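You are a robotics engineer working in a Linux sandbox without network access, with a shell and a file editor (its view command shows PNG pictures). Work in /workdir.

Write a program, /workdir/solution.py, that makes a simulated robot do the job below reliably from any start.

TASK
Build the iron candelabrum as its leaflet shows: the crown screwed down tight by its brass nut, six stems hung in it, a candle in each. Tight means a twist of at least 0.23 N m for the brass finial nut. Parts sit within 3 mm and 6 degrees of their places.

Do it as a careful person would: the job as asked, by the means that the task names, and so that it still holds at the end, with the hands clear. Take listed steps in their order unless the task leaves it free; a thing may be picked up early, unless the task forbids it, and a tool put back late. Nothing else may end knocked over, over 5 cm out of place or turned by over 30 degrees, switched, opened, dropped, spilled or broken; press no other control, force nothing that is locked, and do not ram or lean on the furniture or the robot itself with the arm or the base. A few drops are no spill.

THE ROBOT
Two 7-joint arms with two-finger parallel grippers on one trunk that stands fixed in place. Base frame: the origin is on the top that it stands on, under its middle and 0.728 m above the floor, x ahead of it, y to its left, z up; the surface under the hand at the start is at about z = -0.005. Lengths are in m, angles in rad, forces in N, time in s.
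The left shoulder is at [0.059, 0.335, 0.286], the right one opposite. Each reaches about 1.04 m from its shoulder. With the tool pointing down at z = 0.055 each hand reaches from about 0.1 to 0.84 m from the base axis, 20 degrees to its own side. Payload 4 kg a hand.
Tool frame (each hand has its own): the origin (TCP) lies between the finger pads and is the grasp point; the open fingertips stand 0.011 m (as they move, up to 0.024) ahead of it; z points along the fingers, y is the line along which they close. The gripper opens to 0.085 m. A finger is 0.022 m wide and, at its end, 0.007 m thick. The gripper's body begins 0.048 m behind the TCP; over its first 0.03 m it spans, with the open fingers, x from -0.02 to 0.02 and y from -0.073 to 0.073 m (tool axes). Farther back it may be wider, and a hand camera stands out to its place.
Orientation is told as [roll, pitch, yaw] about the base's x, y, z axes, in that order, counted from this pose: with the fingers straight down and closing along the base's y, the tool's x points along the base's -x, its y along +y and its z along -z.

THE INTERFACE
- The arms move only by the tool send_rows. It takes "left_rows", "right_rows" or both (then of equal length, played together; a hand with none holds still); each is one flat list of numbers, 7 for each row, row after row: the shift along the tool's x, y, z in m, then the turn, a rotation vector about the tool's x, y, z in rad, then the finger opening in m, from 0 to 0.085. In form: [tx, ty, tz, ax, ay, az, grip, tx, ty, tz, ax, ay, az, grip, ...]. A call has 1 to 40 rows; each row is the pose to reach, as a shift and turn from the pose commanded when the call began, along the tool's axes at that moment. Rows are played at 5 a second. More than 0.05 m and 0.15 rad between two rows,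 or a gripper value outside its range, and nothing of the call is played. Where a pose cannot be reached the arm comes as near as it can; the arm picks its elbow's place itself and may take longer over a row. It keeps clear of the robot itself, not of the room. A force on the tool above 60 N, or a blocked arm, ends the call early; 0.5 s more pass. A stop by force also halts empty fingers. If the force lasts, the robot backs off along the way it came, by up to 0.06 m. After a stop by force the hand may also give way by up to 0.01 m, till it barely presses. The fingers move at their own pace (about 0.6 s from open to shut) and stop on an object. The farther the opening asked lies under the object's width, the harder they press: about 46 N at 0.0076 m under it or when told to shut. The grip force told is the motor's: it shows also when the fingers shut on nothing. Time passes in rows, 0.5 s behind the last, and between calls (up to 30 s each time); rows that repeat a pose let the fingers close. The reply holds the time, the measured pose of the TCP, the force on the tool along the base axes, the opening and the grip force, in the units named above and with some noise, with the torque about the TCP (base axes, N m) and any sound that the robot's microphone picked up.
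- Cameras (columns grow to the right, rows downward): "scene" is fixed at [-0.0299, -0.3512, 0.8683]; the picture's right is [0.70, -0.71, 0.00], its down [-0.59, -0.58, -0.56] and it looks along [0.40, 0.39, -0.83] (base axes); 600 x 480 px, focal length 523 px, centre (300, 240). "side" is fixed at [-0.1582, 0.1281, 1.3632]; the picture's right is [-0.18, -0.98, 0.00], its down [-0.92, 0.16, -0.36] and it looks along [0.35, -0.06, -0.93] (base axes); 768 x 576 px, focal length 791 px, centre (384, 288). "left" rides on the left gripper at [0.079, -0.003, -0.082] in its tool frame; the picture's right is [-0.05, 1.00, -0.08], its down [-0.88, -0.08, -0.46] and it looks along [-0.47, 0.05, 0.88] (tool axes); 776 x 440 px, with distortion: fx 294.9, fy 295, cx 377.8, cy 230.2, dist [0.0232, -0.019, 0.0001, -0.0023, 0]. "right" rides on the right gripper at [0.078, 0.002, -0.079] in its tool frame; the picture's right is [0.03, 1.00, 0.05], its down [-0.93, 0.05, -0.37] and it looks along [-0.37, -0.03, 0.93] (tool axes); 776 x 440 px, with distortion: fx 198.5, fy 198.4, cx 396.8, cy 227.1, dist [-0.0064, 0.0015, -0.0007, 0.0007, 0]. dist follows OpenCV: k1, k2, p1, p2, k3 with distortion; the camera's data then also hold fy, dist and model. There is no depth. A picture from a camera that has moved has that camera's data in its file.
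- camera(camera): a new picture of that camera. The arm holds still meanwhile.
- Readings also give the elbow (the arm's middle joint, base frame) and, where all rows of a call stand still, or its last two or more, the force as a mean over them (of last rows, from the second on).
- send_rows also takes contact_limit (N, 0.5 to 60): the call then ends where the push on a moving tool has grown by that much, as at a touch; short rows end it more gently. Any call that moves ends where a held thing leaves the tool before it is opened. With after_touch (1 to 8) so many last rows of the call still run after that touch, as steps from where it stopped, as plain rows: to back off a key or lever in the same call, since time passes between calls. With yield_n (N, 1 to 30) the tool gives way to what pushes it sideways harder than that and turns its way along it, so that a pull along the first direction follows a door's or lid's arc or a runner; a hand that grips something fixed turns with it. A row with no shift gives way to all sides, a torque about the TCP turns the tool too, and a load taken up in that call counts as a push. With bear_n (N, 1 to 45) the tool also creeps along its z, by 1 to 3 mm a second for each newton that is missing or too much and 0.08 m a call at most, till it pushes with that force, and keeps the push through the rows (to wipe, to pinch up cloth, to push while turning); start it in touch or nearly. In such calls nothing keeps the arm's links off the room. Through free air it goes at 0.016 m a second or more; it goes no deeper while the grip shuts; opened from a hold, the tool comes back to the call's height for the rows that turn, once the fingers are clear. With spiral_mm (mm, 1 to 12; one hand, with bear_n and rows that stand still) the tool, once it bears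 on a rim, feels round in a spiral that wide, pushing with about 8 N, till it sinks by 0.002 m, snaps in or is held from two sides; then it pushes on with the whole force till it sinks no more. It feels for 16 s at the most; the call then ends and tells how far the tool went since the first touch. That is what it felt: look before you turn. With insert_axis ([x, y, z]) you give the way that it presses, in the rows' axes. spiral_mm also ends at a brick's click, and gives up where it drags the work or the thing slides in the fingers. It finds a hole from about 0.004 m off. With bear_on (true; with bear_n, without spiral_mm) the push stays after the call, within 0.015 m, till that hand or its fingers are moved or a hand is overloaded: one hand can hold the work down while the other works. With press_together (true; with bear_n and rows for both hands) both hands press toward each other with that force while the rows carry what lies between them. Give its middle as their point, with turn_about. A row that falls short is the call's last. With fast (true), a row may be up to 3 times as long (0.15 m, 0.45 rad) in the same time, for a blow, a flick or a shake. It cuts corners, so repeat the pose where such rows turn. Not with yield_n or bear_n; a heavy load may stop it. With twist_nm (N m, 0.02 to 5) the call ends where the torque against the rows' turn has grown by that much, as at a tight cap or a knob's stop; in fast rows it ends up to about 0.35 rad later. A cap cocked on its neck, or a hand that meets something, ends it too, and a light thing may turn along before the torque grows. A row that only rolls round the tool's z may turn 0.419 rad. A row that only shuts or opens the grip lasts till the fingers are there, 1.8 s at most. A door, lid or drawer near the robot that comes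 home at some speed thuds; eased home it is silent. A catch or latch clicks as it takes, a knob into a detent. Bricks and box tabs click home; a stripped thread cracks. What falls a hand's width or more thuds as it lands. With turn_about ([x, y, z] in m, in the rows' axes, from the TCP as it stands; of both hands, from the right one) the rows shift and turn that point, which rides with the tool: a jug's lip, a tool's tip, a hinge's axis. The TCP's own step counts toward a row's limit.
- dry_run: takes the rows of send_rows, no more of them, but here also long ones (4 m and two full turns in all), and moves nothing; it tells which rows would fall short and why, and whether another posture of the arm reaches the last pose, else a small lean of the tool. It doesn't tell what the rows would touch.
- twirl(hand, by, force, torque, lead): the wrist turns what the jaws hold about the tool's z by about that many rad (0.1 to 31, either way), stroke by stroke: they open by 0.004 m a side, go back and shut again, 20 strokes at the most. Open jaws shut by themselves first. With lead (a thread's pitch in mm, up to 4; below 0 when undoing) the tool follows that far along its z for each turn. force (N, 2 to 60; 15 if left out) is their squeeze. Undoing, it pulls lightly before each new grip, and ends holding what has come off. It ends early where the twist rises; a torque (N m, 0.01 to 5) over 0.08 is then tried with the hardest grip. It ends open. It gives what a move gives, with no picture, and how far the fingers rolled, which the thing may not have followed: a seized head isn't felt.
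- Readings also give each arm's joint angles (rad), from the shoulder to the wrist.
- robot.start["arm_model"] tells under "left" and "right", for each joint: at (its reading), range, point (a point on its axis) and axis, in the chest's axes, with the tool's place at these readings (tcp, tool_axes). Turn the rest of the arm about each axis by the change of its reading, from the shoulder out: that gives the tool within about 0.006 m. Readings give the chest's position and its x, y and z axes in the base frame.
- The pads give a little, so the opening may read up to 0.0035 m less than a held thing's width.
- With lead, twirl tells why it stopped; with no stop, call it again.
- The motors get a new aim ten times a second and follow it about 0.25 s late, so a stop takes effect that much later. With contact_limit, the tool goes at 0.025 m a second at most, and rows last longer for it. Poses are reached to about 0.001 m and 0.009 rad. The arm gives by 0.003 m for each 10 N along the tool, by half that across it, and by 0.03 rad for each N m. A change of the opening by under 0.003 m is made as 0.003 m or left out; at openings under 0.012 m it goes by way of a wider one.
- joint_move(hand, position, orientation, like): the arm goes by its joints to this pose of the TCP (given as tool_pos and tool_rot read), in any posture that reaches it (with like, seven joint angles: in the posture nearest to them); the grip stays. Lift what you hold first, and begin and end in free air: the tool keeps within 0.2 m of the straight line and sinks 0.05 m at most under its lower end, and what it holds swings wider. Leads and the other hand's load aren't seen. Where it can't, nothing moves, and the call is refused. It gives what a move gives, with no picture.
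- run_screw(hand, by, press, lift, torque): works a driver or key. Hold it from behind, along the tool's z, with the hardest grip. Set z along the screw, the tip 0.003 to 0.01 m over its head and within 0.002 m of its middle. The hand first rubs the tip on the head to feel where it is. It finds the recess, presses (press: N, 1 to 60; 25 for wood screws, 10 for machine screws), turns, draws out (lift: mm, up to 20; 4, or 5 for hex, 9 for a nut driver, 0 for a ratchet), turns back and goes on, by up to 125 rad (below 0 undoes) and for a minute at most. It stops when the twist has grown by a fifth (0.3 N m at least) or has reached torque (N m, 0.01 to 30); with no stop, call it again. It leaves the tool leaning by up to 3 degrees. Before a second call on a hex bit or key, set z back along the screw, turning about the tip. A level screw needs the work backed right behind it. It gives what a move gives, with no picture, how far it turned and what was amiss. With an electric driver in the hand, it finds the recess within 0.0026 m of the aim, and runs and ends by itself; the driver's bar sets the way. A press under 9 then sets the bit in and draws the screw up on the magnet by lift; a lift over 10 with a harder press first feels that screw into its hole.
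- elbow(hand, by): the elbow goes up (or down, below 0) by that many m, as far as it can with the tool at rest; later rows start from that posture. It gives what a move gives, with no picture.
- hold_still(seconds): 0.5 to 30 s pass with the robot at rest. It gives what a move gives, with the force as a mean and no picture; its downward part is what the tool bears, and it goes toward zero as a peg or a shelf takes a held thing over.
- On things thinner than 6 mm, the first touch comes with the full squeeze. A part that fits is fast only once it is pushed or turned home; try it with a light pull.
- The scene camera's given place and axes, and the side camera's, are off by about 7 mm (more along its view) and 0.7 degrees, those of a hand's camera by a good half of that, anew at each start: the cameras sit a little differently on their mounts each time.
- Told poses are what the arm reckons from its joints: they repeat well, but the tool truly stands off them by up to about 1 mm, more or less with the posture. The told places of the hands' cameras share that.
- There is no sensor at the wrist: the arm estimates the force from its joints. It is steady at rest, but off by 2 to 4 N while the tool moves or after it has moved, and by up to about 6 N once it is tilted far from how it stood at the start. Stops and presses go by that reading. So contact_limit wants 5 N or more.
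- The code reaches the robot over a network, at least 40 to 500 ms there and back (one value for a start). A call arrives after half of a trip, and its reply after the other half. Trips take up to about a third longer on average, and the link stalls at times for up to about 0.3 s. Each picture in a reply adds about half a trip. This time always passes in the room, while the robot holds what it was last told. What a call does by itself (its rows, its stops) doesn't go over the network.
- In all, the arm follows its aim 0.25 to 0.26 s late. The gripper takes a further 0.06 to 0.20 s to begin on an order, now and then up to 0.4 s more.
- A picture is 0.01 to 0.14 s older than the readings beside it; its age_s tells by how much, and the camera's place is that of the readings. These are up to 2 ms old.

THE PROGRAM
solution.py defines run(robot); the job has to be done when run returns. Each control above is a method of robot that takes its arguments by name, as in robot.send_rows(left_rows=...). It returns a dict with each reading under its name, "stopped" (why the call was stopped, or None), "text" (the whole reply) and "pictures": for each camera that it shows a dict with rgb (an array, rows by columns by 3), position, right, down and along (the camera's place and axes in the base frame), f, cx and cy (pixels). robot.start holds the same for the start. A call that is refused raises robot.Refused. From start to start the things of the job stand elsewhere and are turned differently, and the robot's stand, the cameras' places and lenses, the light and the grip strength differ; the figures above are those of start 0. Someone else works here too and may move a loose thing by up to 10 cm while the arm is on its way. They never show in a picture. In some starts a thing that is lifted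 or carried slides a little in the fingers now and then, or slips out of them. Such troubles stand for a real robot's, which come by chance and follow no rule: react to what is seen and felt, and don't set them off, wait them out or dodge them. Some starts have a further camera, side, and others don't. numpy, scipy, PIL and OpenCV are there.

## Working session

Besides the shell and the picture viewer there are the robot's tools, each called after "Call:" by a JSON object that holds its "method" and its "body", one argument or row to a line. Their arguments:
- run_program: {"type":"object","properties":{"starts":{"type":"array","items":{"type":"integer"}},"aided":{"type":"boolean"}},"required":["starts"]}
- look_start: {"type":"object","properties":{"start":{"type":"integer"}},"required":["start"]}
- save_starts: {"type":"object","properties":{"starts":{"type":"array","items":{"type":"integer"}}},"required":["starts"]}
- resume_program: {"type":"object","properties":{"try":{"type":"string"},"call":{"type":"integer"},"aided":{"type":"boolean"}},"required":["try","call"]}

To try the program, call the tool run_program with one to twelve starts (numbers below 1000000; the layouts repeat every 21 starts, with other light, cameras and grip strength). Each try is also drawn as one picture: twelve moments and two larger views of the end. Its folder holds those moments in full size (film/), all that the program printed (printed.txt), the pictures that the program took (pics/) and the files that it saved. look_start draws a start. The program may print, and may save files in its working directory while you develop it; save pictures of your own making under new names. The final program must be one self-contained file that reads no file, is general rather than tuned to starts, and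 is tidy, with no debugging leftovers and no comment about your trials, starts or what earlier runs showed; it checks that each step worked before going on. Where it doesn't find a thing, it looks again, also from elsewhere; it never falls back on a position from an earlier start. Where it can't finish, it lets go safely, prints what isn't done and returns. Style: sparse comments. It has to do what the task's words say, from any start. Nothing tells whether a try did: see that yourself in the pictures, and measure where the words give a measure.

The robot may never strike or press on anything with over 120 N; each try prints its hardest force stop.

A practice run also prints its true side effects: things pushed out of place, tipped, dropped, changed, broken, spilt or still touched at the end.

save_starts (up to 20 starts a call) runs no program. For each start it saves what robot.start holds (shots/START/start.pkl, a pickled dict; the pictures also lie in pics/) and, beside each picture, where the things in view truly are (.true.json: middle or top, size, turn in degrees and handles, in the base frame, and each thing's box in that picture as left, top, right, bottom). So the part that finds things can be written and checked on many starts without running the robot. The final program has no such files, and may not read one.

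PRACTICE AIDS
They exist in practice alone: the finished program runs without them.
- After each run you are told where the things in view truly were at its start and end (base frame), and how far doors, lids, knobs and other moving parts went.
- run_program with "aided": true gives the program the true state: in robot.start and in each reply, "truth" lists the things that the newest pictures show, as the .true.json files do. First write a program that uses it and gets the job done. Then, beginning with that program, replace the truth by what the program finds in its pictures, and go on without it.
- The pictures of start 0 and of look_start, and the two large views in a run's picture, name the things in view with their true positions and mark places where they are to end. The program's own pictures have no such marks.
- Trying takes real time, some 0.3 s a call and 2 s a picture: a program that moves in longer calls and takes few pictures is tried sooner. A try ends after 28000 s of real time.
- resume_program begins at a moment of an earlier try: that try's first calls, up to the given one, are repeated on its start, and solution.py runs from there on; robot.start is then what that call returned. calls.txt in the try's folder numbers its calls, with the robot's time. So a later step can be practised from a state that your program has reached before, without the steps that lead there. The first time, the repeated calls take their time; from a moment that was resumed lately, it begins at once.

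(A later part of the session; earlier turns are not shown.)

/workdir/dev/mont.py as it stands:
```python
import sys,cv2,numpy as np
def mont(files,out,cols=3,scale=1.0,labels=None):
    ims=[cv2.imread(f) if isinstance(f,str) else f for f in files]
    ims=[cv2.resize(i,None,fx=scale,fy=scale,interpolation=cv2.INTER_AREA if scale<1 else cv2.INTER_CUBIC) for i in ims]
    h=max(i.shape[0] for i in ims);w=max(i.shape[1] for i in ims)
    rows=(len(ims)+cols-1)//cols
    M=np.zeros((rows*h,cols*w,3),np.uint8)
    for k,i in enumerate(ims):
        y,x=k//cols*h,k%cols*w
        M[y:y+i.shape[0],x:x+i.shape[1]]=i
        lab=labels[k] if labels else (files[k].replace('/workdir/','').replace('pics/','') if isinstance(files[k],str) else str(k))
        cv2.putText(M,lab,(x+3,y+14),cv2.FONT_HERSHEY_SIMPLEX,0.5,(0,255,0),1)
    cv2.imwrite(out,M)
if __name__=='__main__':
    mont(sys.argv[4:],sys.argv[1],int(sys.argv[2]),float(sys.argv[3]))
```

```bash
cd /workdir && cat src/60_arm.py src/80_look.py src/82_stock.py
```

```text
# ---------------------------------------------------------------- the arms

class Trouble(Exception):
    """A step did not go as it should."""


class NoWay(Trouble):
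    """A move could not be planned; nothing has changed."""


class Askew(Trouble):
    """The part in the hand may not sit as believed."""


class Arm:
    def __init__(self, robot, name):
        start = robot.start
        self.robot, self.name, self.side = robot, name, 1 if name == 'left' else -1
        self.chain = Chain(start['arm_model'][name], pose(np.array(start['chest axes']).T, start['chest position']))
        shoulder = self.chain.shoulder
        self.column = np.vstack([beads(shoulder * (1, 1, 0), shoulder - EZ * 0.09, 0.05), beads(shoulder - EZ * 0.05, shoulder, 0.065)])
        self.load, self.empty_width = None, 0
        self.way_out = []
        self.read(start)
        self.grip = min(self.width, WIDE)
        self.mount = Mount()
        self.lens = inverse(self.T) @ View(start['pictures'][name], self.mount).told

    def read(self, reply):
        self.T = from_readings(reply[self.name + '_tool_pos'], reply[self.name + '_tool_rot'])
        self.q, self.force = (np.array(reply[self.name + key], float) for key in ('_joint angles', '_ft_force'))
        self.width = reply[self.name + '_gripper_width']
        self.reply = reply
        if self.load and (self.width < self.empty_width or 'left the tool' in (reply.get('stopped') or '')):
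            name, self.load = self.load.shape.name, None
            raise Trouble(f'the {name} slipped out of the {self.name} hand')
        return reply.get('stopped')

    @property
    def held(self):
        return self.load.moved(self.T @ self.load.T)

    def hold(self, thing):
        self.load = thing.moved(inverse(self.T) @ thing.T)
        self.empty_width = self.grip + min(0.4 * (self.width - self.grip), 0.002)

    def hand(self):
        return hand_with(self.width, self.load)

    def links(self):
        return arm_balls(self.chain.forward(self.q)[1])

    def rows(self, poses):
        steps = inverse(self.T) @ np.array(poses)
        rows = np.c_[steps[:, :3, 3], rotvec(steps[:, :3, :3]), np.full(len(steps), self.grip)]
        return {self.name + '_rows': rows.ravel().tolist()}

    def line(self, T, pace=0.03, rest=1, **options):
        """Moves the tool straight to T, by pace metres a row. Returns why it was stopped, or None."""
        distance, angle = apart(self.T, T)
        count = min(int(max(distance / pace, angle / 0.12)) + 1, 40 - rest)
        poses = [between(self.T, T, (k + 1) / count) for k in range(count)] + [T] * rest
        return self.read(self.robot.send_rows(**self.rows(poses), **options))

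    def glide(self, T, pace=0.03, within=0.005, **options):
        """Moves straight to T through free air."""
        for _ in range(3):
            stopped = self.line(T, pace, **options)
            off = apart(self.T, T)[0]
            if stopped or off > 0.012:
                raise Trouble(f'the {self.name} hand did not get through: {stopped or "out of reach"}')
            if off < within:
                return

    def fingers(self, opening, rest=1):
        self.grip = float(np.clip(opening, 0, WIDE))
        return self.line(self.T, rest=rest)

    def jump(self, q):
        T = self.chain.forward(q)[0]
        try:
            stopped = self.read(self.robot.joint_move(hand=self.name, position=T[:3, 3].tolist(), orientation=as_angles(T),
                                                      like=q.tolist()))
        except self.robot.Refused as refusal:
            if abs(q - self.q).max() < 0.3:
                raise NoWay(f'the {self.name} arm cannot get there: {refusal}')
            self.jump((self.q + q) / 2)
            return self.jump(q)
        if stopped:
            raise Trouble(f'the {self.name} arm did not get there: {stopped}')


def hand_with(opening, load=None):
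    balls = hand_balls(round(min(opening, WIDE), 3))
    return balls if load is None else np.vstack([balls, load.balls()])


class Obstacles:
    """Clouds of equal balls, planes given as (normal into the plane, distance), and the table, which fingertips may skim."""
    AMPLE = 0.03

    def __init__(self, clouds, planes, table):
        self.trees = [(spatial.cKDTree(points, balanced_tree=False), radius) for points, radius in clouds if len(points)]
        self.planes, self.table = planes, table

    def room(self, balls):
        """The least gap that each set of balls leaves; the thicker a ball, the wider a berth it is given."""
        centres, radii = balls[..., :3], 1.25 * balls[..., 3]
        gap = np.min([np.ones(radii.shape)] + [distance - centres @ normal for normal, distance in self.planes], axis=0)
        for some in (radii < 0.02, radii >= 0.02):
            for tree, radius in self.trees if some.any() else ():
                nearest = tree.query(centres[some], distance_upper_bound=radii[some].max() + radius + self.AMPLE)[0]
                gap[some] = np.minimum(gap[some], nearest - radius)
        above = centres[..., 2] - self.table - radii
        return np.minimum(np.minimum(gap - radii, np.where(radii < 0.006, 15 * above - 0.005, above)).min(axis=-1), self.AMPLE)


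def self_gap(hand, links):
    """The gap between a hand and its own upper arm."""
    hand, upper = hand[..., ::3, None, :], links[..., None, :7, :]
    return (norm(hand[..., :3] - upper[..., :3]) - hand[..., 3] - upper[..., 3]).min(axis=(-1, -2)) - 0.02


def along_route(route, step):
    return np.vstack([np.linspace(a, b, int(norm((b - a) * JOINT_REACH) / step) + 2) for a, b in zip(route, route[1:])])


JOINT_REACH = np.array([0.7, 0.7, 0.5, 0.55, 0.35, 0.4, 0.15])


def plan_route(arm, goal, obstacles, strangeness, rng):
    """Postures through which the arm gets to the goal posture with room to spare."""
    chain, hand = arm.chain, arm.hand()

    def gaps(postures):
        tools, places, _ = chain.forward(postures)
        balls, links = placed(tools, hand), arm_balls(places)
        return np.minimum(obstacles.room(np.concatenate([balls, links], 1)), self_gap(balls, links)), balls

    least = min(0.002, gaps(np.array([arm.q, goal]))[0].min() - 0.001)

    def cost(route):
        if chain.margin(np.array(route[1:])).min() < 0.03 or gaps(along_route(route, 0.15))[0].min() < least:
            return np.inf
        gap, balls = gaps(along_route(route, 0.025))
        length = abs(np.diff(route, axis=0)).max(axis=1).sum() + 0.3 * len(route)
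        return np.inf if gap.min() < least else length + 600 * np.sum((obstacles.AMPLE - gap) ** 2) + strangeness(balls).sum()

    def raised(share, by):
        q = arm.q + share * (goal - arm.q)
        return chain.solve(shifted(chain.forward(q)[0], EZ * by), q)

    detours = [[]] + [[raised(share, by) for share in shares] for by in (0.06, 0.14, 0.24)
                      for shares in ((0.5,), (0,), (1,), (0, 1))]
    routes = [[arm.q, *detour, goal] for detour in detours if all(q is not None for q in detour)]
    for spread in (0.3, 0.5, 0.7, 0.9, 1.1):
        costs = [cost(route) for route in routes]
        if min(costs) < np.inf:
            return routes[int(np.argmin(costs))]
        routes = [[arm.q, *(arm.q + share * (goal - arm.q) + aside + rng.normal(0, spread / 3, 7) for share in shares), goal]
                  for shares in ((0.5,), (0.1, 0.9)) for aside in rng.normal(0, spread, (50, 7))]
    raise NoWay(f'no free way for the {arm.name} arm')


def short_legs(chain, a, b):
    """Splits a joint move into legs on which the tool keeps near the straight line."""
    path = chain.forward(np.linspace(a, b, 11))[0][:, :3, 3]
    if norm(path - np.linspace(path[0], path[-1], 11)).max() < 0.12 and path[:, 2].min() > path[[0, -1], 2].min() - 0.03:
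        return [b]
    return short_legs(chain, a, (a + b) / 2) + short_legs(chain, (a + b) / 2, b)


# ---------------------------------------------------------------- moving about and looking

class Explorer:
    # Tool places (x, y to the hand's own side), yaw and forward pitch in degrees.
    NEAR_STOPS = (0.28, 0.20, 0, 22), (0.24, 0.30, 15, 20), (0.20, 0.22, 0, -15), (0.27, 0.15, 35, 0)
    FAR_STOPS = (0.38, 0.16, 100, -10), (0.44, 0.27, 180, -5), (0.40, 0.40, 180, -25), (0.32, 0.52, 210, -15)

    def __init__(self, robot):
        self.robot, self.bench, self.rng = robot, Bench(), np.random.default_rng(0)
        self.arms = [Arm(robot, 'left'), Arm(robot, 'right')]
        self.rest = {}

    def other(self, arm):
        return self.arms[arm is self.arms[0]]

    def body(self, arm, resting=False):
        """The rest of the robot as balls."""
        other = self.other(arm)
        T, places, _ = other.chain.forward(self.rest[other] if resting and self.in_the_way(other) else other.q)
        hand = [beads((0, 0, -0.03), (0, 0, -0.31), 0.065), beads((0.06, 0, -0.1), (0.05, 0, -0.16), 0.05)]
        if other.load:
            hand.append(np.pad(voxels(other.load.points(), 0.03), ((0, 0), (0, 1)), constant_values=0.025))
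        return np.vstack([MAST_BALLS, arm.column, other.column, arm_balls(places), placed(T, np.vstack(hand))])

    def reach(self, arm, without=(), resting=True):
        return Reach(arm, self.bench, self.body(arm, resting), without)

    def in_the_way(self, arm):
        """Whether this arm goes to rest before the other travels."""
        return arm in self.rest and not arm.load and abs(arm.q - self.rest[arm]).max() > 0.3

    def travel(self, arm, T, q):
        """Takes the tool to T in a posture like q."""
        if self.in_the_way(self.other(arm)):
            self.retire(self.other(arm))
        exact = arm.chain.solve(T, q)
        self.go(arm, q if exact is None else exact)

    def retire(self, arm):
        self.go(arm, self.rest[arm])

    def go(self, arm, goal):
        route = plan_route(arm, goal, self.reach(arm, resting=False).obstacles, self.bench.strangeness, self.rng)
        for a, b in zip(route, route[1:]):
            for q in short_legs(arm.chain, a, b):
                arm.jump(q)

    def snap(self, arm, close=True):
        """A picture; in a close one, no part of the robot but the fingers comes before the work."""
        picture = self.robot.camera(camera=arm.name)['pictures'][arm.name]
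        return View(picture, arm.mount, arm.T, arm.width, () if close else np.vstack([self.body(arm), arm.links()]))

    def choices(self, arm, tools, costs):
        """For each free tool pose the best way to stand there: cost, arm, pose and posture."""
        reach, balls = self.reach(arm), placed(np.array(tools), arm.hand())
        gaps = reach.room(balls)
        costs = costs + 40 * (Obstacles.AMPLE - gaps) + 3 * self.bench.strangeness(balls) + 2 * self.in_the_way(self.other(arm))
        found = []
        for k in np.argsort(costs):
            q, awkward = reach.postures(tools[k]) if gaps[k] > 0.01 and len(found) < 40 else ((), ())
            if len(q):
                total = costs[k] + awkward + travel_cost(arm.q, q)
                found.append((total.min(), arm, tools[k], q[total.argmin()]))
        return found

    def snap_from(self, choices, close=False):
        for _, arm, T, q in sorted(choices, key=lambda choice: choice[0])[:3]:
            try:
                self.travel(arm, T, q)
                return [self.snap(arm, close)]
            except NoWay as trouble:
                print(trouble)
        return []

    def look(self, target, azimuth, slant, distance, close=False):
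        """A picture of the target from about this side, slant from the vertical and distance, if there is one."""
        choices = []
        for arm in [arm for arm in self.arms if not arm.load]:
            lens = arm.lens @ pose(rot(EX * 0.2))
            tools, costs = [], []
            for turn, share, more in itertools.product((0, -0.5, 0.5), (1, 0.6, 0.2), (0, 0.06, 0.14)):
                out = np.sin(slant * share) * heading(azimuth + turn) + np.cos(slant * share) * EZ
                for roll in np.arange(8) * np.pi / 4:
                    tools.append(along_axis(-out, target + out * (distance + more)) @ pose(rot(EZ * roll)) @ inverse(lens))
                    costs.append(2 * abs(turn) + 4 * (1 - share) + 20 * more + 0.5 * lean(tools[-1]) ** 2)
            choices += self.choices(arm, tools, np.array(costs))
        return self.snap_from(choices, close)

    def look_round(self, target, slant, distance, count=5):
        first = self.rng.uniform(0, 2 * np.pi)
        return [view for k in range(count) for view in self.look(target, first + 2 * np.pi * k / count, slant, distance)]

    def tour(self, stops):
        views = []
        for (x, y, yaw, pitch), arm in itertools.product(stops, self.arms):
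            place = np.array([x, y * arm.side, TALLEST + 0.06])
            if self.bench.wall:
                normal, distance = self.bench.wall
                place -= normal * max(0, place @ normal - distance + 0.18)
            ways = list(itertools.product((0, -20, 20, -40, 40), (1, 0.5, 0)))
            tools = [tool_down(place, np.radians(yaw + turn) * arm.side) @ pose(rot(-EY * np.radians(pitch * share))) for turn, share in ways]
            views += self.snap_from(self.choices(arm, tools, np.array([abs(turn) / 30 + 4 * (1 - share) for turn, share in ways])))
        return views

    def choose_rest(self, arm):
        angles = np.radians([100, 125, 150, 75]) * arm.side
        tools = [tool_down(arm.chain.shoulder + 0.27 * heading(a) + 0.17 * EZ, a + np.pi) for a in angles]
        return min(self.choices(arm, tools, 2.0 * np.arange(len(tools))), key=lambda choice: choice[0])[3]


# ---------------------------------------------------------------- keeping track of the things

class Surveyor(Explorer):
    surveyed = False

    def missing(self):
        held = [arm.load.shape for arm in self.arms if arm.load]
        return [shape for shape, count in COUNTS.items() if len(self.bench.all(shape)) + held.count(shape) < count]

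    def confirm(self, thing, views, lift=0.0007):
        """Whether the views show a known thing; if so its pose is corrected."""
        bench, shape = self.bench, thing.shape
        flat = shape in OUTLINES or (shape is NUT and thing.axis[2] > 0.98)
        shift = 0.0012 if shape in HOLES and bench.socket(thing) else 0.003
        free = slack(shift, lift, 0 if flat else 0.025, 0.03 if shape in OUTLINES else 0.07)
        found = fit(thing, views, free, bench.things + [arm.held for arm in self.arms if arm.load])
        if found.match > FAINT:
            bench.correct(thing, found if shape is not FOOT else found.moved(pose(thing.T[:3, :3], found.at(0))))
        return found.match > FAINT

    def candidates(self, shape, views):
        bench = self.bench
        area = bench.extent(0.3) if self.surveyed else AREA
        yield from in_places(bench.empty_places(shape), views, bench.things)
        if shape is CANDLE:
            yield from leaning([hole for hole in bench.empty_places(shape) if bench.socket(hole).shape is STRIP], views, bench.things)
        if shape is FOOT and self.surveyed and CROWN in self.missing():
            crown = find_big(CROWN, views, *area, bench.table + COLLAR_TOP * bench.size, [bench.size])
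            yield crown and Thing(FOOT, pose(p=crown.at(-COLLAR_TOP)), bench.size, crown.match)
        if shape in OUTLINES:
            yield find_big(shape, views, *area, bench.table, [bench.size] if bench.things else np.arange(0.88, 1.13, 0.03))
        elif bench.things:
            yield from Search(shape, views, bench, self.rng).finds(*bench.extent(0.3))

    def find(self, shapes, views):
        """Adds the missing things that the views show. Returns places that deserve a closer look."""
        hints = []
        for shape in shapes:
            doubtful = []
            for thing in self.candidates(shape, views) if shape in self.missing() else ():
                if thing and thing.match > (SURE if shape in (FOOT, CROWN) else FAIR):
                    self.bench.add(thing)
                    self.bench.size = thing.size
                elif thing:
                    doubtful.append(thing)
                if shape not in self.missing():
                    break
            else:
                hints += [thing.at(0.03) for thing in sorted(doubtful, key=lambda thing: -thing.match)[:1] if thing.match > FAINT]
        return hints

    def take_stock(self, views):
        """Gives up the things that the views show to be gone. Returns whether there were any."""
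        bench, count = self.bench, len(self.bench.things)
        for thing in [thing for shape in COUNTS for thing in bench.all(shape)]:
            near = [view for view in views if norm(thing.at(0.05) - view.eye) < 0.42 and in_sight(thing, view, bench.things) > 0.5]
            if thing in bench.things and len(near) > 1 and not self.confirm(thing, best_views(thing, near, bench.things), 0.0015):
                bench.lose(thing)
        return len(bench.things) < count

    def other_looks(self):
        for shape in (FOOT, RACK, STRIP):
            for thing in self.bench.all(shape):
                yield self.look_round(thing.at(0.02), 0.9, 0.3)
        yield self.tour(self.NEAR_STOPS + self.FAR_STOPS)

    def find_missing(self, views):
        looks, tried = self.other_looks(), []
        while True:
            hints = [hint for hint in self.find(COUNTS, views) if all(norm(hint - old) > 0.05 for old in tried)]
            if not self.missing():
                return
            if hints and len(tried) < 3:
                tried.append(hints[0])
                more = self.look_round(hints[0], 0.5, 0.26, 4)
            elif (more := next(looks, None)) is None:
                return
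            views = more if self.take_stock(more) and self.surveyed else views + more

    def review(self, place):
        """Looks round a place where something was not as expected."""
        for arm in self.arms:
            if not arm.load and arm.grip < WIDE:
                arm.fingers(WIDE)
        views = self.look_round(np.r_[place[:2], self.bench.table + 0.04], 0.55, 0.33)
        self.take_stock(views)
        self.find_missing(views)

    def look_round_rack(self):
        views = []
        for rack, k in itertools.product(self.bench.all(RACK), range(6)):
            side = rack.T[:3, :3] @ heading(k * np.pi / 3)
            views += self.look(rack.at(0.03) + 0.08 * side, np.arctan2(side[1], side[0]), 0.3, 0.32)
        return views

    def measure(self, views):
        """Takes the table's height and the kit's size from the big things."""
        bench = self.bench
        fits = [fit(thing, best_views(thing, views, bench.things, 7), slack(0.002, 0.002, 0, 0.01, 0.01), bench.things) for thing in bench.things]
        bench.table, bench.size = np.mean([(thing.T[2, 3], thing.size) for thing in fits], axis=0)
        bench.things = [Thing(thing.shape, shifted(thing.T, EZ * (bench.table - thing.T[2, 3])), bench.size) for thing in fits]
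        for arm in self.arms:
            arm.mount.iron = tone_of(bench.all(FOOT), [view for view in views if view.mount is arm.mount])

    def survey(self):
        """Calibrates the cameras, charts the bench and finds the kit on it."""
        bench = self.bench
        for arm in self.arms:
            arm.grip = WIDE
            arm.line(shifted(arm.T, EZ * (TALLEST + 0.05 - arm.T[2, 3])))
        views = self.tour(self.NEAR_STOPS)
        calibrate(views)
        bench.wall = wall_plane(surfaces([Depth(a, b) for a, b in stereo_pairs(views, 1)]))
        views += self.tour(self.FAR_STOPS)
        calibrate(views)
        bench.chart([Depth(a, b) for a, b in stereo_pairs(views)])
        bench.table = table_height(bench.surface)
        self.rest = {arm: self.choose_rest(arm) for arm in self.arms}
        for hint in self.find(OUTLINES, views):
            views += self.look_round(hint, 0.4, 0.36, 3)
        self.find(OUTLINES, views)
        if not bench.the(FOOT):
            raise Trouble('the foot was not found')
        close = self.look_round_rack()
        views += close
        calibrate(views)
        self.measure(views)
        bench.chart([Depth(a, b) for a, b in stereo_pairs(views) if b in close])
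        self.find_missing(views)
        bench.sift()
        self.surveyed = True
```

```bash
cd /workdir && sed -n '/STEP at call 48/,/STEP at call 235/p' runs/017_start8/printed.txt | cut -c1-190 | grep -v "send_rows.*F \[[ -]*[0-3]\. *[ -]*[0-3]\. *[ -]*[0-3]\.\] w[0-9.]*$" | head -150
```

```text
STEP at call 48 t118 cpu26 [0, 0, 0, 0]
 GRASP crown [412.4 354.0 -6.0] t0.0 left cost 1.7 lean 0 w3/21 way [0.0 0.0 110.0]
    #49 send_ l t131 [14.1 596.1 455.7] F [ 2. -1. -1.] w20.9
    #50 joint r t135 [374.3 -599.8 377.2] F [2. 2. 0.] w85.3
    #51 joint r t138 [14.8 -596.3 455.8] F [ 1.  2. -2.] w85.3
    #52 joint l t142 [303.5 640.0 344.9] F [-0. -1. -1.] w20.9
    #53 joint l t145 [488.6 361.8 97.9] F [-0. -2.  0.] w20.9
   see crown [413.3 354.5 -5.6] t0.0 moved [0.9 0.5 0.4] m0.65 n1   TRUE [1.7 -0.5 -0.2] t0
    #55 send_ l t148 [488.5 363.5 58.0] F [ 2. -1.  1.] w20.9 contact_limit=8
   see crown [413.5 354.6 -5.4] t0.0 moved [0.2 0.1 0.2] m0.66 n2   TRUE [1.5 -0.6 -0.4] t0
    #57 send_ l t151 [489.9 362.9 24.3] F [ 0. -1.  1.] w20.9 contact_limit=8
    #58 send_ l t153 [489.8 362.9 24.5] F [-0. -1.  1.] w1.5
    #59 send_ l t158 [490.4 362.5 134.4] F [ 1. -2. -6.] w2.0 contact_limit=15
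    #60 joint l t161 [484.9 202.9 228.4] F [ 1.  0. -4.] w2.0
    #61 joint l t162 [416.7 54.2 204.4] F [-0. -1. -4.] w2.0
 INSERT crown [340.4 54.1 118.1] t0.0 left cost 0.7 lean 0 w2/20 way [0.0 0.0 30.2]
   held crown [341.4 54.0 172.6] t1.0 slid [-0.1 1.0 2.0] m 0.71 0.69 0.63  TRUE [0.8 -1.0 0.6] t1
   see foot [340.7 54.7 -5.9] t0.0 moved [0.3 0.6 0.0] m0.63 n1   TRUE [1.3 -0.7 0.8] t0
    #63 send_ l t165 [417.0 55.0 185.6] F [ 0. -1. -3.] w2.0 contact_limit=7
   held crown [341.3 54.8 155.2] t0.1 slid [-0.0 -0.0 -0.5] m 0.70 0.71 0.71  TRUE [0.7 -0.8 -0.0] t0
   see foot [340.9 54.5 -5.9] t0.0 moved [0.1 -0.2 0.1] m0.62 n1   TRUE [1.1 -0.5 0.7] t0
    #65 send_ l t166 [416.2 54.9 180.6] F [ 1. -1. -4.] w2.0 contact_limit=7
    #66 send_ l t171 [417.6 53.8 148.2] F [ 0. -0. -3.] w1.5 contact_limit=6 !stopped in row 21 (left hand): TOUCH
   inserted, off [0.6 -0.6 0.6]
    #67 send_ l t173 [417.8 53.6 147.6] F [ 0. -1. -0.] w20.0
    #68 send_ l t176 [416.9 53.9 223.6] F [ 1. -3. -1.] w20.0
   see crown [341.1 53.9 118.9] t0.0 moved [0.3 -0.5 0.6] m0.71 n1   TRUE [0.9 -0.9 0.3] t0
STEP at call 69 t176 cpu28 [1, 0, 0, 0]
 GRASP nut [126.6 228.5 12.7] t90.4 right cost 5.6 lean 15 w32/50 way [0.0 0.0 110.0]
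    #70 send_ r t180 [14.8 -596.2 455.8] F [ 1.  3. -3.] w50.4
    #71 joint l t184 [384.9 524.8 352.2] F [ 2. -3. -1.] w20.0
    #72 joint l t189 [14.3 596.3 456.7] F [ 1. -1. -2.] w20.0
    #73 joint r t192 [280.7 -617.6 406.2] F [ 0.  1. -1.] w50.4
    #74 joint r t194 [502.5 -387.0 338.0] F [ 2.  1. -2.] w50.4
    #75 joint r t197 [473.3 -19.3 255.8] F [ 1.  1. -3.] w50.4
    #76 joint r t200 [152.8 233.7 161.8] F [ 2.  1. -2.] w50.4
    #77 joint r t201 [154.0 234.4 100.9] F [0. 0. 1.] w50.0
   see nut [129.4 229.7 12.5] t90.6 moved [2.8 1.2 -0.2] m0.55 n1   TRUE [-1.3 -1.5 -2.3] t90
    #79 send_ r t204 [145.5 238.0 60.9] F [ 0.  1. -1.] w50.0 contact_limit=8
   see nut [129.3 229.8 12.0] t90.6 moved [-0.1 0.1 -0.5] m0.59 n2   TRUE [-1.2 -1.6 -1.8] t90
    #81 send_ r t207 [138.6 241.0 27.8] F [ 1.  0. -0.] w50.0 contact_limit=8
    #82 send_ r t209 [138.6 241.1 28.1] F [ 1.  0. -0.] w31.6
    #83 send_ r t214 [138.5 240.8 138.3] F [ 4.  1. -2.] w31.6 contact_limit=15
    #84 joint r t217 [266.2 303.2 86.4] F [ 1.  0. -2.] w31.6
 LAY nut [255.4 294.1 9.9] t90.0 right cost 5.5 lean 3 w32/50 way [0.0 0.0 60.0]
   held nut [254.8 293.5 67.8] t89.1 slid [-1.3 0.2 1.6] m 0.58 0.64 0.64  TRUE [-1.3 -0.8 0.8] t89
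    #86 send_ r t219 [266.2 303.9 53.8] F [ 2.  1. -3.] w31.6
    #87 send_ r t222 [267.3 304.0 28.1] F [ 1.  1. -0.] w31.6 contact_limit=5 !stopped in row 12 (right hand): TOUCH
    #88 send_ r t223 [267.3 304.0 28.1] F [1. 1. 0.] w49.6
    #89 send_ r t226 [270.6 300.6 103.2] F [ 2. -0. -2.] w49.6
   see nut [255.0 294.6 9.9] t90.1 moved [-0.8 0.6 0.0] m0.57 n1   TRUE [-0.5 0.0 1.1] t90
STEP at call 90 t226 cpu32 [1, 0, 0, 0]
 GRASP nut [255.0 294.6 9.9] t90.1 left cost 2.8 lean 45 w32/43 way [0.0 0.0 110.0]
    #91 send_ l t228 [14.6 596.5 456.5] F [ 0. -1. -1.] w42.8
    #92 joint r t231 [584.2 -41.1 231.8] F [ 0. -1. -2.] w49.6
    #93 joint r t234 [551.0 -450.6 336.2] F [ 2.  2. -2.] w49.6
    #94 joint r t237 [276.6 -657.9 412.1] F [ 2.  2. -1.] w49.6
    #95 joint r t240 [14.9 -596.5 456.2] F [-0.  0. -0.] w49.6
    #96 joint l t244 [311.9 350.6 314.4] F [ 1.  1. -2.] w42.8
    #97 joint l t246 [311.3 351.0 74.8] F [ 2. -2.  0.] w42.8
   see nut [253.2 293.9 10.3] t90.0 moved [-1.9 -0.7 0.4] m0.65 n1   TRUE [1.4 0.7 0.7] t90
    #99 send_ l t250 [289.4 330.0 45.5] F [ 4. -0.  0.] w42.8 contact_limit=8
   see nut [253.5 294.5 10.4] t89.8 moved [0.4 0.5 0.1] m0.68 n2   TRUE [1.0 0.2 0.5] t90
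    #101 send_ l t252 [272.7 313.4 22.2] F [ 2. -1. -1.] w42.8 contact_limit=8
    #102 send_ l t254 [272.7 313.4 22.2] F [ 2. -1. -1.] w31.6
    #103 send_ l t260 [272.1 313.1 132.5] F [ 2. -2. -3.] w31.6 contact_limit=15
    #104 joint l t264 [331.2 198.7 296.8] F [ 2. -1. -4.] w31.6
    #105 joint l t270 [346.9 64.1 202.3] F [ 1. -1. -1.] w31.6
 INSERT nut [341.1 53.9 140.4] t0.0 left cost 3.5 lean 45 w32/50 way [0.0 0.0 8.6]
   held nut [340.2 54.0 176.0] t0.2 slid [0.8 0.6 -0.2] m 0.55 0.59 0.59  TRUE [0.7 -0.0 -1.2] t0
   see crown [340.6 52.9 119.3] t0.0 moved [-0.6 -1.0 0.4] m0.78 n1   TRUE [1.4 0.1 -0.1] t0
    #107 send_ l t272 [347.3 62.7 182.5] F [ 1. -2. -1.] w31.6 contact_limit=7
   held nut [340.8 52.2 156.0] t0.4 slid [0.2 -0.2 0.4] m 0.54 0.57 0.58  TRUE [1.3 0.6 -1.2] t1
   see crown [340.9 52.7 119.4] t0.0 moved [0.3 -0.2 0.1] m0.77 n1   TRUE [1.1 0.3 -0.2] t0
    #109 send_ l t273 [347.2 63.8 178.0] F [ 2. -3. -2.] w31.6 contact_limit=7
    #110 send_ l t274 [347.6 62.4 177.9] F [ 1. -1. -2.] w31.6 contact_limit=7
    #111 send_ l t277 [347.6 63.1 164.7] F [ 2. -4. -2.] w31.6 contact_limit=6 !stopped in row 10 (left hand): TOUCH
the nut did not find its seat
  askew nut [341.0 52.8 138.1] t0.0 m 0.54 0.57 0.58 0.77  TRUE [1.0 0.2 16.7] t1
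    #112 send_ l t279 [347.6 63.2 203.2] F [ 3. -3. -2.] w31.6
    #113 send_ l t280 [347.2 63.9 201.2] F [ 2. -1. -2.] w31.6
    #114 joint r t286 [381.2 -457.4 421.2] F [-1. -0. -1.] w49.6
    #115 joint r t289 [425.4 -182.9 417.0] F [-2.  0.  0.] w49.6
    #116 joint r t292 [227.1 83.9 419.2] F [-0.  0. -1.] w49.6
    #117 joint r t294 [227.3 83.3 279.2] F [-2.  3. -0.] w49.6
    #119 joint r t300 [227.8 88.8 278.2] F [ 2.  0. -0.] w49.6
 INSPECTED nut [340.6 53.5 174.1] t0.4 slid [-0.6 -0.1 0.3] m 0.43 0.43 0.42  TRUE [1.3 0.4 -0.3] t0
STEP at call 121 t300 cpu34 [1, 0, 0, 0]
    #122 joint r t302 [227.3 89.4 419.1] F [-2. -0. -0.] w49.6
    #123 joint r t306 [429.6 -180.9 417.4] F [-1.  1. -0.] w49.6
    #124 joint r t308 [384.3 -458.9 421.6] F [ 0.  0. -1.] w49.6
    #125 joint r t314 [14.8 -595.9 456.1] F [ 1. -0. -2.] w49.6
    #126 joint l t316 [353.0 55.1 202.4] F [ 2. -2. -2.] w31.6
 INSERT nut [340.9 52.7 140.9] t0.0 left cost 2.9 lean 44 w32/50 way [0.0 0.0 8.6]
   held nut [340.8 52.5 175.3] t0.5 slid [0.3 0.1 0.2] m 0.53 0.56 0.56  TRUE [1.0 -0.6 -0.5] t1
   see crown [338.3 55.9 119.5] t0.0 moved [-2.6 3.2 0.1] m0.77 n1   TRUE [1.7 -0.9 -0.3] t0
    #128 send_ l t318 [350.4 58.5 184.2] F [ 3. -1. -2.] w31.6 contact_limit=7
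   held nut [338.4 55.9 157.1] t0.2 slid [0.1 -0.1 -0.1] m 0.52 0.53 0.52  TRUE [1.5 -0.9 -0.3] t1
   see crown [338.5 55.9 119.5] t0.0 moved [0.1 -0.0 0.0] m0.77 n1   TRUE [1.5 -0.9 -0.3] t0
    #130 send_ l t320 [350.5 58.3 179.3] F [ 3. -0. -2.] w31.6 contact_limit=7
    #131 send_ l t323 [350.7 58.3 165.1] F [ 2.  0. -2.] w31.6 contact_limit=6 !stopped in row 10 (left hand): TOUCH
the nut did not find its seat
  askew nut [338.7 55.7 138.0] t0.2 m 0.52 0.53 0.52 0.77  TRUE [1.2 -0.7 18.8] t1
    #132 send_ l t325 [350.7 58.8 202.8] F [ 2.  0. -2.] w31.6
    #133 send_ l t326 [353.1 54.9 201.7] F [ 3. -0. -1.] w31.6
    #134 joint r t330 [360.8 -426.9 327.7] F [ 2. -0. -0.] w49.6
    #135 joint r t333 [357.8 -75.9 259.5] F [ 4.  1. -1.] w49.6
    #137 joint r t339 [395.2 -52.0 278.0] F [ 2. -1. -0.] w49.6
 INSPECTED nut [341.6 51.7 173.9] t0.7 slid [-0.9 -0.7 0.2] m 0.36 0.36 0.35  TRUE [0.4 -0.0 -0.1] t0
STEP at call 139 t339 cpu35 [1, 0, 0, 0]
    #140 joint r t344 [376.1 -475.9 356.5] F [ 2.  0. -1.] w49.6
    #141 joint r t347 [14.1 -595.9 456.2] F [-0. -1. -3.] w49.6
    #142 joint l t349 [352.6 54.9 261.8] F [ 2.  0. -2.] w31.6
    #143 joint l t354 [421.8 -279.6 261.0] F [ 0. -4. -1.] w31.6
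    #144 joint l t360 [328.0 50.5 204.2] F [ 0. -3. -2.] w31.6
 INSERT nut [338.5 55.9 141.1] t0.0 left cost 4.7 lean 44 w32/50 way [0.0 0.0 8.6]
   held nut [338.3 55.7 176.6] t0.2 slid [-0.0 0.4 -0.4] m 0.50 0.50 0.51  TRUE [-0.2 0.2 0.2] t1
   see crown [338.2 57.5 119.0] t0.0 moved [-0.2 1.6 -0.5] m0.81 n1   TRUE [-0.2 0.5 0.2] t0
    #146 send_ l t362 [328.2 51.7 183.0] F [ 0. -2. -2.] w31.6 contact_limit=7
   held nut [338.4 57.5 155.8] t0.3 slid [0.3 -0.3 -0.1] m 0.52 0.53 0.53  TRUE [-0.3 -0.4 0.0] t1
   see crown [338.7 58.0 118.8] t0.0 moved [0.5 0.5 -0.2] m0.81 n1   TRUE [-0.7 -0.0 0.4] t0
    #148 send_ l t364 [328.0 52.7 178.2] F [-0. -2. -1.] w31.6 contact_limit=7
    #149 send_ l t366 [328.9 52.0 164.8] F [ 1. -2. -0.] w31.6 contact_limit=6 !stopped in row 10 (left hand): TOUCH
the nut did not find its seat
  askew nut [338.9 57.8 137.5] t0.2 m 0.52 0.53 0.53 0.81  TRUE [-1.0 -0.7 18.3] t1
    #150 send_ l t368 [328.7 52.4 204.1] F [-1. -3. -2.] w31.6
    #151 send_ l t369 [328.0 50.3 204.7] F [ 1. -2. -1.] w31.6
    #152 joint r t373 [370.1 -451.6 341.2] F [ 2.  0. -1.] w49.6
    #153 joint r t376 [380.9 -58.8 273.6] F [ 4.  0. -1.] w49.6
    #155 joint r t383 [416.1 -40.7 272.0] F [ 2.  1. -2.] w49.6
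 INSPECTED nut [338.3 55.4 177.0] t0.7 slid [-0.5 0.4 0.2] m 0.40 0.41 0.41  TRUE [-1.1 -0.6 -0.2] t1
STEP at call 157 t383 cpu37 [1, 0, 0, 0]
    #158 joint r t388 [387.6 -488.3 361.2] F [2. 1. 0.] w49.6
    #159 joint r t391 [14.3 -596.0 455.6] F [ 0.  0. -0.] w49.6
    #160 joint l t394 [335.5 47.2 202.8] F [ 2.  0. -2.] w31.6
 INSERT nut [338.7 58.0 140.3] t0.0 left cost 3.1 lean 44 w32/50 way [-0.0 0.0 8.6]
   held nut [338.9 58.8 175.3] t0.8 slid [0.6 -0.2 0.3] m 0.45 0.47 0.47  TRUE [-0.8 -0.5 0.5] t1
   see crown [337.6 60.4 118.8] t0.0 moved [-1.1 2.4 0.0] m0.80 n1   TRUE [-0.6 -0.4 0.4] t0
    #162 send_ l t396 [334.1 48.7 183.4] F [ 1. -1. -2.] w31.6 contact_limit=7
   held nut [337.4 59.8 155.9] t0.4 slid [-0.1 0.1 -0.2] m 0.45 0.46 0.46  TRUE [-0.3 -0.7 -0.1] t1
   see crown [337.8 60.4 118.7] t0.0 moved [0.2 -0.0 -0.0] m0.80 n1   TRUE [-0.8 -0.4 0.5] t0
    #164 send_ l t398 [334.6 49.9 178.2] F [-0. -1. -1.] w31.6 contact_limit=7
    #165 send_ l t400 [334.8 49.1 165.1] F [ 2. -1.  1.] w31.6 contact_limit=6 !stopped in row 10 (left hand): TOUCH
   inserted, off [0.2 -0.4 -2.8]
    #166 send_ l t402 [334.8 49.1 165.1] F [ 2. -1.  1.] w49.6
    #167 send_ l t404 [320.8 -1.1 219.1] F [ 1. -0. -1.] w49.6
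   see nut [337.5 59.1 140.2] t0.0 moved [-0.2 -1.3 -0.1] m0.53 n1   TRUE [-0.5 -0.1 -2.3] t0
STEP at call 168 t404 cpu37 [1, 1, 0, 0]
 GRASP nut [337.5 59.1 140.2] t0.0 right cost 2.1 lean 0 w32/50 way [0.0 0.0 8.6]
    #169 send_ r t406 [14.8 -596.2 455.6] F [ 1.  0. -1.] w49.6
```

```bash
cd /workdir && for s in 8 5 2 3 4 6 7 14; do echo == $s; grep twirl runs/017_start$s/printed.txt | cut -c1-200; done; grep -n twirl runs/017_start8/calls.txt | cut -c1-600
```

```text
== 8
    #181 twirl r t499 [336.7 59.4 165.8] F [0. 1. 1.] w48.0 !fingers rolled: 13.998 !strokes: 6
    #182 twirl r t562 [337.3 59.1 164.0] F [ 1.  1. -1.] w48.0 !fingers rolled: 13.998 !strokes: 6
    #183 twirl r t605 [336.9 59.1 163.1] F [ 2.  1. -0.] w48.4 !fingers rolled: 5.48 !strokes: 4 !stopped: the twist at the wrist rose to the torque asked for
    #206 twirl r t716 [337.5 59.1 159.0] F [ 2.  0. -2.] w47.2 !fingers rolled: 13.998 !strokes: 6
    #207 twirl r t731 [337.9 58.9 159.1] F [-2.  2. -1.] w48.4 !fingers rolled: 0.611 !strokes: 2 !stopped: the twist at the wrist rose to the torque asked for
== 5
    #120 twirl r t335 [284.2 100.1 162.7] F [ 1. -1.  0.] w45.2 !fingers rolled: 13.998 !strokes: 5
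    #121 twirl r t398 [285.3 101.4 160.2] F [-0. -2.  0.] w45.2 !fingers rolled: 13.439 !strokes: 5
    #122 twirl r t454 [283.9 100.6 158.4] F [ 1. -0. -0.] w45.6 !fingers rolled: 7.767 !strokes: 5 !stopped: the twist at the wrist rose to the torque asked for
== 2
    #137 twirl l t396 [287.7 -148.0 153.5] F [ 1. -1. -0.] w43.7 !fingers rolled: 13.998 !strokes: 6
    #138 twirl l t458 [287.7 -147.6 151.7] F [-1. -2. -1.] w43.7 !fingers rolled: 13.998 !strokes: 6
    #139 twirl l t510 [287.8 -147.8 150.4] F [-0. -0. -1.] w42.5 !fingers rolled: 8.988 !strokes: 5 !stopped: the twist at the wrist rose to the torque asked for
    #163 twirl l t570 [288.9 -147.7 146.9] F [ 2. -2.  1.] w43.7 !fingers rolled: 0.192 !strokes: 2 !stopped: the twist at the wrist rose to the torque asked for
== 3
    #122 twirl r t362 [301.8 41.4 147.9] F [ 1. -2.  1.] w42.4 !fingers rolled: 13.998 !strokes: 6
    #123 twirl r t423 [301.8 41.7 146.1] F [-1.  0. -0.] w42.4 !fingers rolled: 13.788 !strokes: 5
    #124 twirl r t461 [302.1 41.7 145.6] F [-1. -1. -1.] w42.4 !fingers rolled: 4.712 !strokes: 4 !stopped: the twist at the wrist rose to the torque asked for
    #147 twirl r t517 [301.9 41.4 142.1] F [-0. -1.  0.] w43.7 !fingers rolled: 0.017 !strokes: 2 !stopped: the twist at the wrist rose to the torque asked for
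== 4
    #103 twirl r t291 [333.7 -243.5 159.9] F [-0.  0. -0.] w44.9 !fingers rolled: 13.998 !strokes: 6
    #104 twirl r t352 [334.0 -243.5 158.4] F [ 0. -0. -0.] w44.9 !fingers rolled: 13.788 !strokes: 5
    #105 twirl r t421 [333.8 -243.4 155.5] F [ 0.  0. -0.] w44.9 !fingers rolled: 13.998 !strokes: 6
    #106 twirl r t446 [333.9 -243.7 155.1] F [-1.  1. -0.] w44.9 !fingers rolled: 1.972 !strokes: 4 !stopped: the twist at the wrist rose to the torque asked for
== 6
    #97 twirl l t273 [410.3 218.5 159.1] F [-0.  1. -0.] w45.6 !fingers rolled: 13.998 !strokes: 5
    #98 twirl l t334 [410.5 217.7 159.4] F [-2. -0. -1.] w45.3 !fingers rolled: 13.439 !strokes: 5
    #99 twirl l t394 [409.5 219.1 159.8] F [-0.  1. -1.] w44.7 !fingers rolled: 12.566 !strokes: 5
    #100 twirl l t416 [409.7 218.7 159.8] F [-0.  1. -1.] w44.7 !fingers rolled: 0.192 !strokes: 2 !stopped: the twist at the wrist rose to the torque asked for
    #122 twirl l t479 [411.1 218.4 150.6] F [-1.  0. -1.] w44.7 !fingers rolled: 0.035 !strokes: 2 !stopped: the twist at the wrist rose to the torque asked for
== 7
    #111 twirl r t304 [222.3 14.9 156.5] F [0. 1. 0.] w44.5 !fingers rolled: 13.998 !strokes: 6
    #112 twirl r t365 [222.5 15.0 153.9] F [ 1. -0. -0.] w44.5 !fingers rolled: 13.614 !strokes: 5
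    #113 twirl r t426 [222.6 15.5 152.5] F [ 0.  0. -0.] w43.5 !fingers rolled: 9.442 !strokes: 6
    #114 twirl r t464 [222.3 15.7 151.2] F [-0. -0.  0.] w44.5 !fingers rolled: 5.376 !strokes: 4 !stopped: the twist at the wrist rose to the torque asked for
== 14
    #94 twirl r t264 [333.4 28.3 150.3] F [ 1. -0. -0.] w42.3 !fingers rolled: 13.998 !strokes: 5
    #95 twirl r t325 [332.5 27.5 148.3] F [1. 0. 0.] w42.0 !fingers rolled: 13.09 !strokes: 5
    #96 twirl r t377 [332.5 28.3 147.2] F [-0.  1.  0.] w42.0 !fingers rolled: 8.29 !strokes: 5 !stopped: the twist at the wrist rose to the torque asked for
181:181 498.8 s twirl
182:182 561.9 s twirl
183:183 605.0 s twirl
206:206 716.3 s twirl
207:207 730.8 s twirl
```

```bash
cd /workdir && cat dev/load.py && sed -n 1,200p dev/log.py | head -170; ls runs/017_start8
```

```text
import sys,json,glob,os,pickle,time
import numpy as np,cv2
np.set_printoptions(precision=4,suppress=True,linewidth=200)
sys.path.insert(0,'/workdir/dev')
from mont import mont
for _f in sorted(glob.glob('/workdir/src/*.py')): exec(compile(open(_f).read(),_f,'exec'))
def pics(d): return [f for f in sorted(glob.glob(d+'/pics/*.png'),key=lambda f:int(f.split('/')[-1].split('_')[0])) if '/000_' not in f]
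def bright(v,g=.7): return (255*(v.rgb[:,:,::-1]/255.)**g).astype(np.uint8).copy()
def survey(s,cal=True):
    d=[x for x in sorted(glob.glob(f'/workdir/runs/*_start{s}')) if os.path.exists(x+'/raw.pkl')][-1]
    raw=pickle.load(open(d+'/raw.pkl','rb'));M={'left':Mount(),'right':Mount()};V=[];T=[]
    for f,(h,p,args,tr) in zip(pics(d),raw):
        V.append(View(dict(p,rgb=cv2.imread(f)[:,:,::-1]),M[h],*args));V[-1].name=h
        for t in tr or []:
            if not any(t['name']==o['name'] and norm(np.subtract(t['centre'],o['centre']))<.005 for o in T): T.append(t)
    if not cal: return V,T
    if not os.path.exists(d+'/cal.pkl'):
        calibrate(V);pickle.dump(({h:m.fix for h,m in M.items()},0,0),open(d+'/cal.pkl','wb'))
    fx,S,P=pickle.load(open(d+'/cal.pkl','rb'))
    for h in M: M[h].fix=fx[h]
    for v in V: v.refresh()
    if not os.path.exists(d+'/pts.pkl'): pickle.dump(surfaces([Depth(a,b) for a,b in stereo_pairs(V)]),open(d+'/pts.pkl','wb'))
    C=pickle.load(open(d+'/pts.pkl','rb'))
    return V,T,table_height(C),C
ALL=[10,4,7,17,12,22,15,6,19,14]
def scene(s):
    V,T,tz,C=survey(s);d=[x for x in sorted(glob.glob(f'/workdir/runs/*_start{s}')) if os.path.exists(x+'/raw.pkl')][-1]
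    if not os.path.exists(d+'/big.pkl'):
        F=find_big(FOOT,V,*AREA,tz,np.arange(.88,1.13,.03));B=[F]+[find_big(k,V,*AREA,tz,[F.size]) for k in(CROWN,RACK,STRIP)]
        pickle.dump([(b.T,b.size,b.match) for b in B],open(d+'/big.pkl','wb'))
    return V,T,tz,C,[Thing(k,*x) for k,x in zip((FOOT,CROWN,RACK,STRIP),pickle.load(open(d+'/big.pkl','rb')))]
def draw(v,things,k=3,pad=25,g=.6,others=()):
    P=np.vstack([v.project(t.points()) for t in things]);a=np.clip(P.min(0)-pad,0,np.array(v.size)-9).astype(int);b=np.clip(P.max(0)+pad,9,v.size).astype(int)
    im=cv2.resize(bright(v,g)[a[1]:b[1],a[0]:b[0]],None,fx=k,fy=k,interpolation=cv2.INTER_CUBIC)
    for t in things:
        p,n,o=t.edges(v,[x for x in list(things)+list(others) if x is not t])
        for q,oo in zip((v.project(p)-a+.5)*k,o): cv2.circle(im,(int(q[0]),int(q[1])),1,(0,255,0) if oo else (255,100,0),-1)
    return im
SH={k.name:k for k in COUNTS}
class Run:
    def __init__(s,name):
        s.d='/workdir/runs/'+name; s.states,s.raw=pickle.load(open(s.d+'/states.pkl','rb'))[:2]; s.files=pics(s.d)
        s.M={h:Mount() for h in('left','right')}
        if s.states:
            for h,a in zip(s.M,s.states[min(s.states)]['arms']): s.M[h].__dict__.update(a[0])
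        s.files=s.files[len(s.files)-len(s.raw):]; s.calls=[r[0] for r in s.raw]
    def view(s,call):
        k=s.calls.index(call); v=View.__new__(View); v.__dict__.update(s.raw[k][1]); v.name=v.mount; v.mount=s.M[v.mount]
        v.rgb=np.ascontiguousarray(cv2.imread(s.files[k])[:,:,::-1]); v.refresh(); v.truth=s.raw[k][2] if len(s.raw[k])>2 else None; v.call=call; return v
    def views(s,a,b): return [s.view(c) for c in s.calls if a<=c<=b]
    def bench(s,call):
        d=s.states[max(c for c in s.states if c<=call)]; b=Bench(); b.__dict__.update(pickle.load(open(s.d+'/map.pkl','rb')),**d['bench'])
        b.things=[Thing(SH[n],T,z) for n,T,z in d['things']]; return b


# ======================================================== development logging
import time as _t, pickle as _p, sys as _s, traceback as _tb
cv2.setNumThreads(1)
_N = [0, 0]
_SH = {k.name: k for k in COUNTS}
Shape.__reduce__ = lambda s: (str, (s.name,))
def _mm(v): return '[' + ' '.join('%.1f' % (1000 * x) for x in v) + ']'
class _Robot:
    def __init__(s, r): s.r, s.start, s.Refused, s.t = r, r.start, r.Refused, r.start['t']
    def __getattr__(s, n):
        def call(**k):
            _N[0] += 1
            try: x = getattr(s.r, n)(**k)
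            except s.Refused as e:
                _N[0] -= 1; print('  REFUSED', n, e, {a: np.round(b, 3).tolist() if a != 'hand' else b for a, b in k.items() if 'rows' not in a}); raise
            if n == 'camera': _N[1] += 1; s.truth = x.get('truth'); return x
            s.t = x.get('t', s.t)
            h = k.get('hand') or ('left' if 'left_rows' in k else 'right')
            extra = [l[:150].replace('the force on the tool changed by as much as was asked', 'TOUCH').split('; the commanded')[0] for l in x['text'].split('\n') if l and not l.startswith(('t:', 'left_', 'right_', 'chest', 'left joints', 'right joints'))]
            print('    #%d' % _N[0], n[:5], h[0], 't%.0f' % s.t, _mm(x[h + '_tool_pos']), 'F', np.round(x[h + '_ft_force'], 0), 'w%.1f' % (1000 * x[h + '_gripper_width']),
                  *['%s=%s' % (a, b) for a, b in k.items() if a in ('contact_limit', 'bear_n', 'spiral_mm')], *['!' + e for e in extra])
            return x
        return call
def _wrap(cls, name, before=None, after=None):
    f = getattr(cls, name)
    def g(s, *a, **k):
        b = before(s, *a, **k) if before else None
        r = f(s, *a, **k)
        if after: after(s, r, b, *a, **k)
        return r
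    setattr(cls, name, g)
_fit0, _last = fit, []
def fit(*a, **k):
    r = _fit0(*a, **k); _last.append(r); del _last[:-12]; return r
def _th(t): return '%s %s t%.1f' % (t.shape.name, _mm(t.at(0)), np.degrees(np.arccos(np.clip(t.axis[2], -1, 1))))
def _true(s, t):
    L = [x for x in (getattr(s.robot, '__dict__', {}).get('truth') or []) if t.shape.name in x['name'].split()[-2:] and not (t.shape is CANDLE and 'stem' in x['name'])]
    if not L: return ''
    c = t.at(t.shape.points[:, 2].max() / 2); x = min(L, key=lambda x: norm(x['centre'] - c)); return ' TRUE %s t%s' % (_mm(x['centre'] - c), x['tilt'])
_wrap(Surveyor, 'confirm', lambda s, t, *a, **k: t.at(0), lambda s, r, b, t, v, *a, **k: print('   see', _th(t), 'moved', _mm(_last[-1].at(0) - b), 'm%.2f' % _last[-1].match, 'n%d' % len(v), '' if r else 'NOT SEEN', _true(s, t)))
_wrap(Fitter, 'check_load', lambda s, a: a.load, lambda s, r, b, a: print('   held', _th(a.held), 'slid', _mm(a.load.at(0) - b.at(0)), 'm', *['%.2f' % f.match for f in _last[-3:]], _true(s, a.held)))
_wrap(Fitter, 'inspect', lambda s, a: a.load, lambda s, r, b, a: print(' INSPECTED', _th(a.held), 'slid', _mm(a.load.at(0) - b.at(0)), 'm', *['%.2f' % f.match for f in _last[-3:]], _true(s, a.held)))
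_wrap(Builder, 'recover', lambda s, t: isinstance(t, Askew) and print('  askew', _th(s.visit.arm.held), 'm', *['%.2f' % f.match for f in _last[-4:]], _true(s, s.visit.arm.held)))
def _v(v): return '%s cost %.1f lean %d w%.0f/%.0f way %s' % (v.arm.name, v.cost, np.degrees(lean(v.tool)), 1e3 * v.grip.width, 1e3 * v.opening, _mm(v.loaded[0]))
_wrap(Fitter, 'grasp', lambda s, v, *a, **k: print(' GRASP', _th(v.site.thing), _v(v)))
_wrap(Fitter, 'insert', lambda s, a, *_: print(' INSERT', _th(s.visit.site.thing), _v(s.visit)), lambda s, r, b, a, *_: print('   inserted, off', _mm(a.held.at(0) - r.at(0))))
_wrap(Fitter, 'lay', lambda s, a, *_: print(' LAY', _th(s.visit.site.thing), _v(s.visit)))
_wrap(Surveyor, 'find', lambda s, *a: list(s.bench.things), lambda s, r, b, *a: print(' FOUND', *['\n     %s m%.2f' % (_th(t), t.match) for t in s.bench.things if t not in b], 'missing', [k.name for k in s.missing()], 'hints', [_mm(h) for h in r]))
_views = []
def _keep(s, v, b, arm, *_):
    c = copy.copy(v); c.rgb = c._open = None; c.mount = arm.name; _views.append((_N[0], c.__dict__, s.robot.truth, arm.load and (arm.load.shape.name, arm.held.T)))
_wrap(Explorer, 'snap', None, _keep)
def _state(s):
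    b = s.bench
    if not hasattr(s, '_saved'):
        s._saved = 1; _p.dump(dict(surface=b.surface.astype(np.float32), clutter=b.clutter, unseen=b.unseen), open('map.pkl', 'wb'))
    own = {k: v for k, v in s.__dict__.items() if isinstance(v, (bool, int, float, np.ndarray)) and k != '_saved'}
    _states[_N[0]] = dict(things=[(t.shape.name, t.T, t.size) for t in b.things], bench=dict(table=b.table, wall=b.wall, size=b.size), own=own,
        arms=[(a.mount.__dict__, s.rest[a], a.lens, a.grip, a.load and (a.load.shape.name, a.load.T, a.load.size), a.empty_width, a.q, a.T) for a in s.arms])
    _p.dump((_states, _views), open('states.pkl', 'wb'))
    print('STEP at call', _N[0], 't%.0f cpu%.0f' % (s.robot.t, _t.process_time()), [len(b.mounted(k)) for k in SEATS])
_states = {}
_wrap(Builder, 'step', _state)
def _restore(s, folder, call):
    d = _p.load(open(folder + '/states.pkl', 'rb'))[0][call]
    s.bench.__dict__.update(_p.load(open(folder + '/map.pkl', 'rb')), **d['bench']); s.__dict__.update(d['own'])
    s.bench.things = [Thing(_SH[n], T, z) for n, T, z in d['things']]
    for a, (m, rest, a.lens, a.grip, load, a.empty_width, *_) in zip(s.arms, d['arms']):
        a.mount.__dict__.update(m); s.rest[a] = rest; a.load = load and Thing(_SH[load[0]], *load[1:])
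    _N[0] = call
    return d
_run = run
def run(robot):
    r = _Robot(robot)
    if RESUME:
        r.start = dict(r.start, pictures={h: robot.camera(camera=h)['pictures'][h] for h in ('left', 'right')})
        def build(s): _restore(s, *RESUME); _N[0] += 2; s.work()
        Builder.build = build
    try: _run(r)
    except Exception: print('CRASH', _tb.format_exc())
    _p.dump((_states, _views), open('states.pkl', 'wb'))
    print('END t%.0f cpu%.0f calls %d pics %d' % (r.t, _t.process_time(), *_N))
    print('\n' * 0 + ' ' * 4000)
calls.txt
film
film.png
map.pkl
pics
printed.txt
solution.py
states.pkl
```

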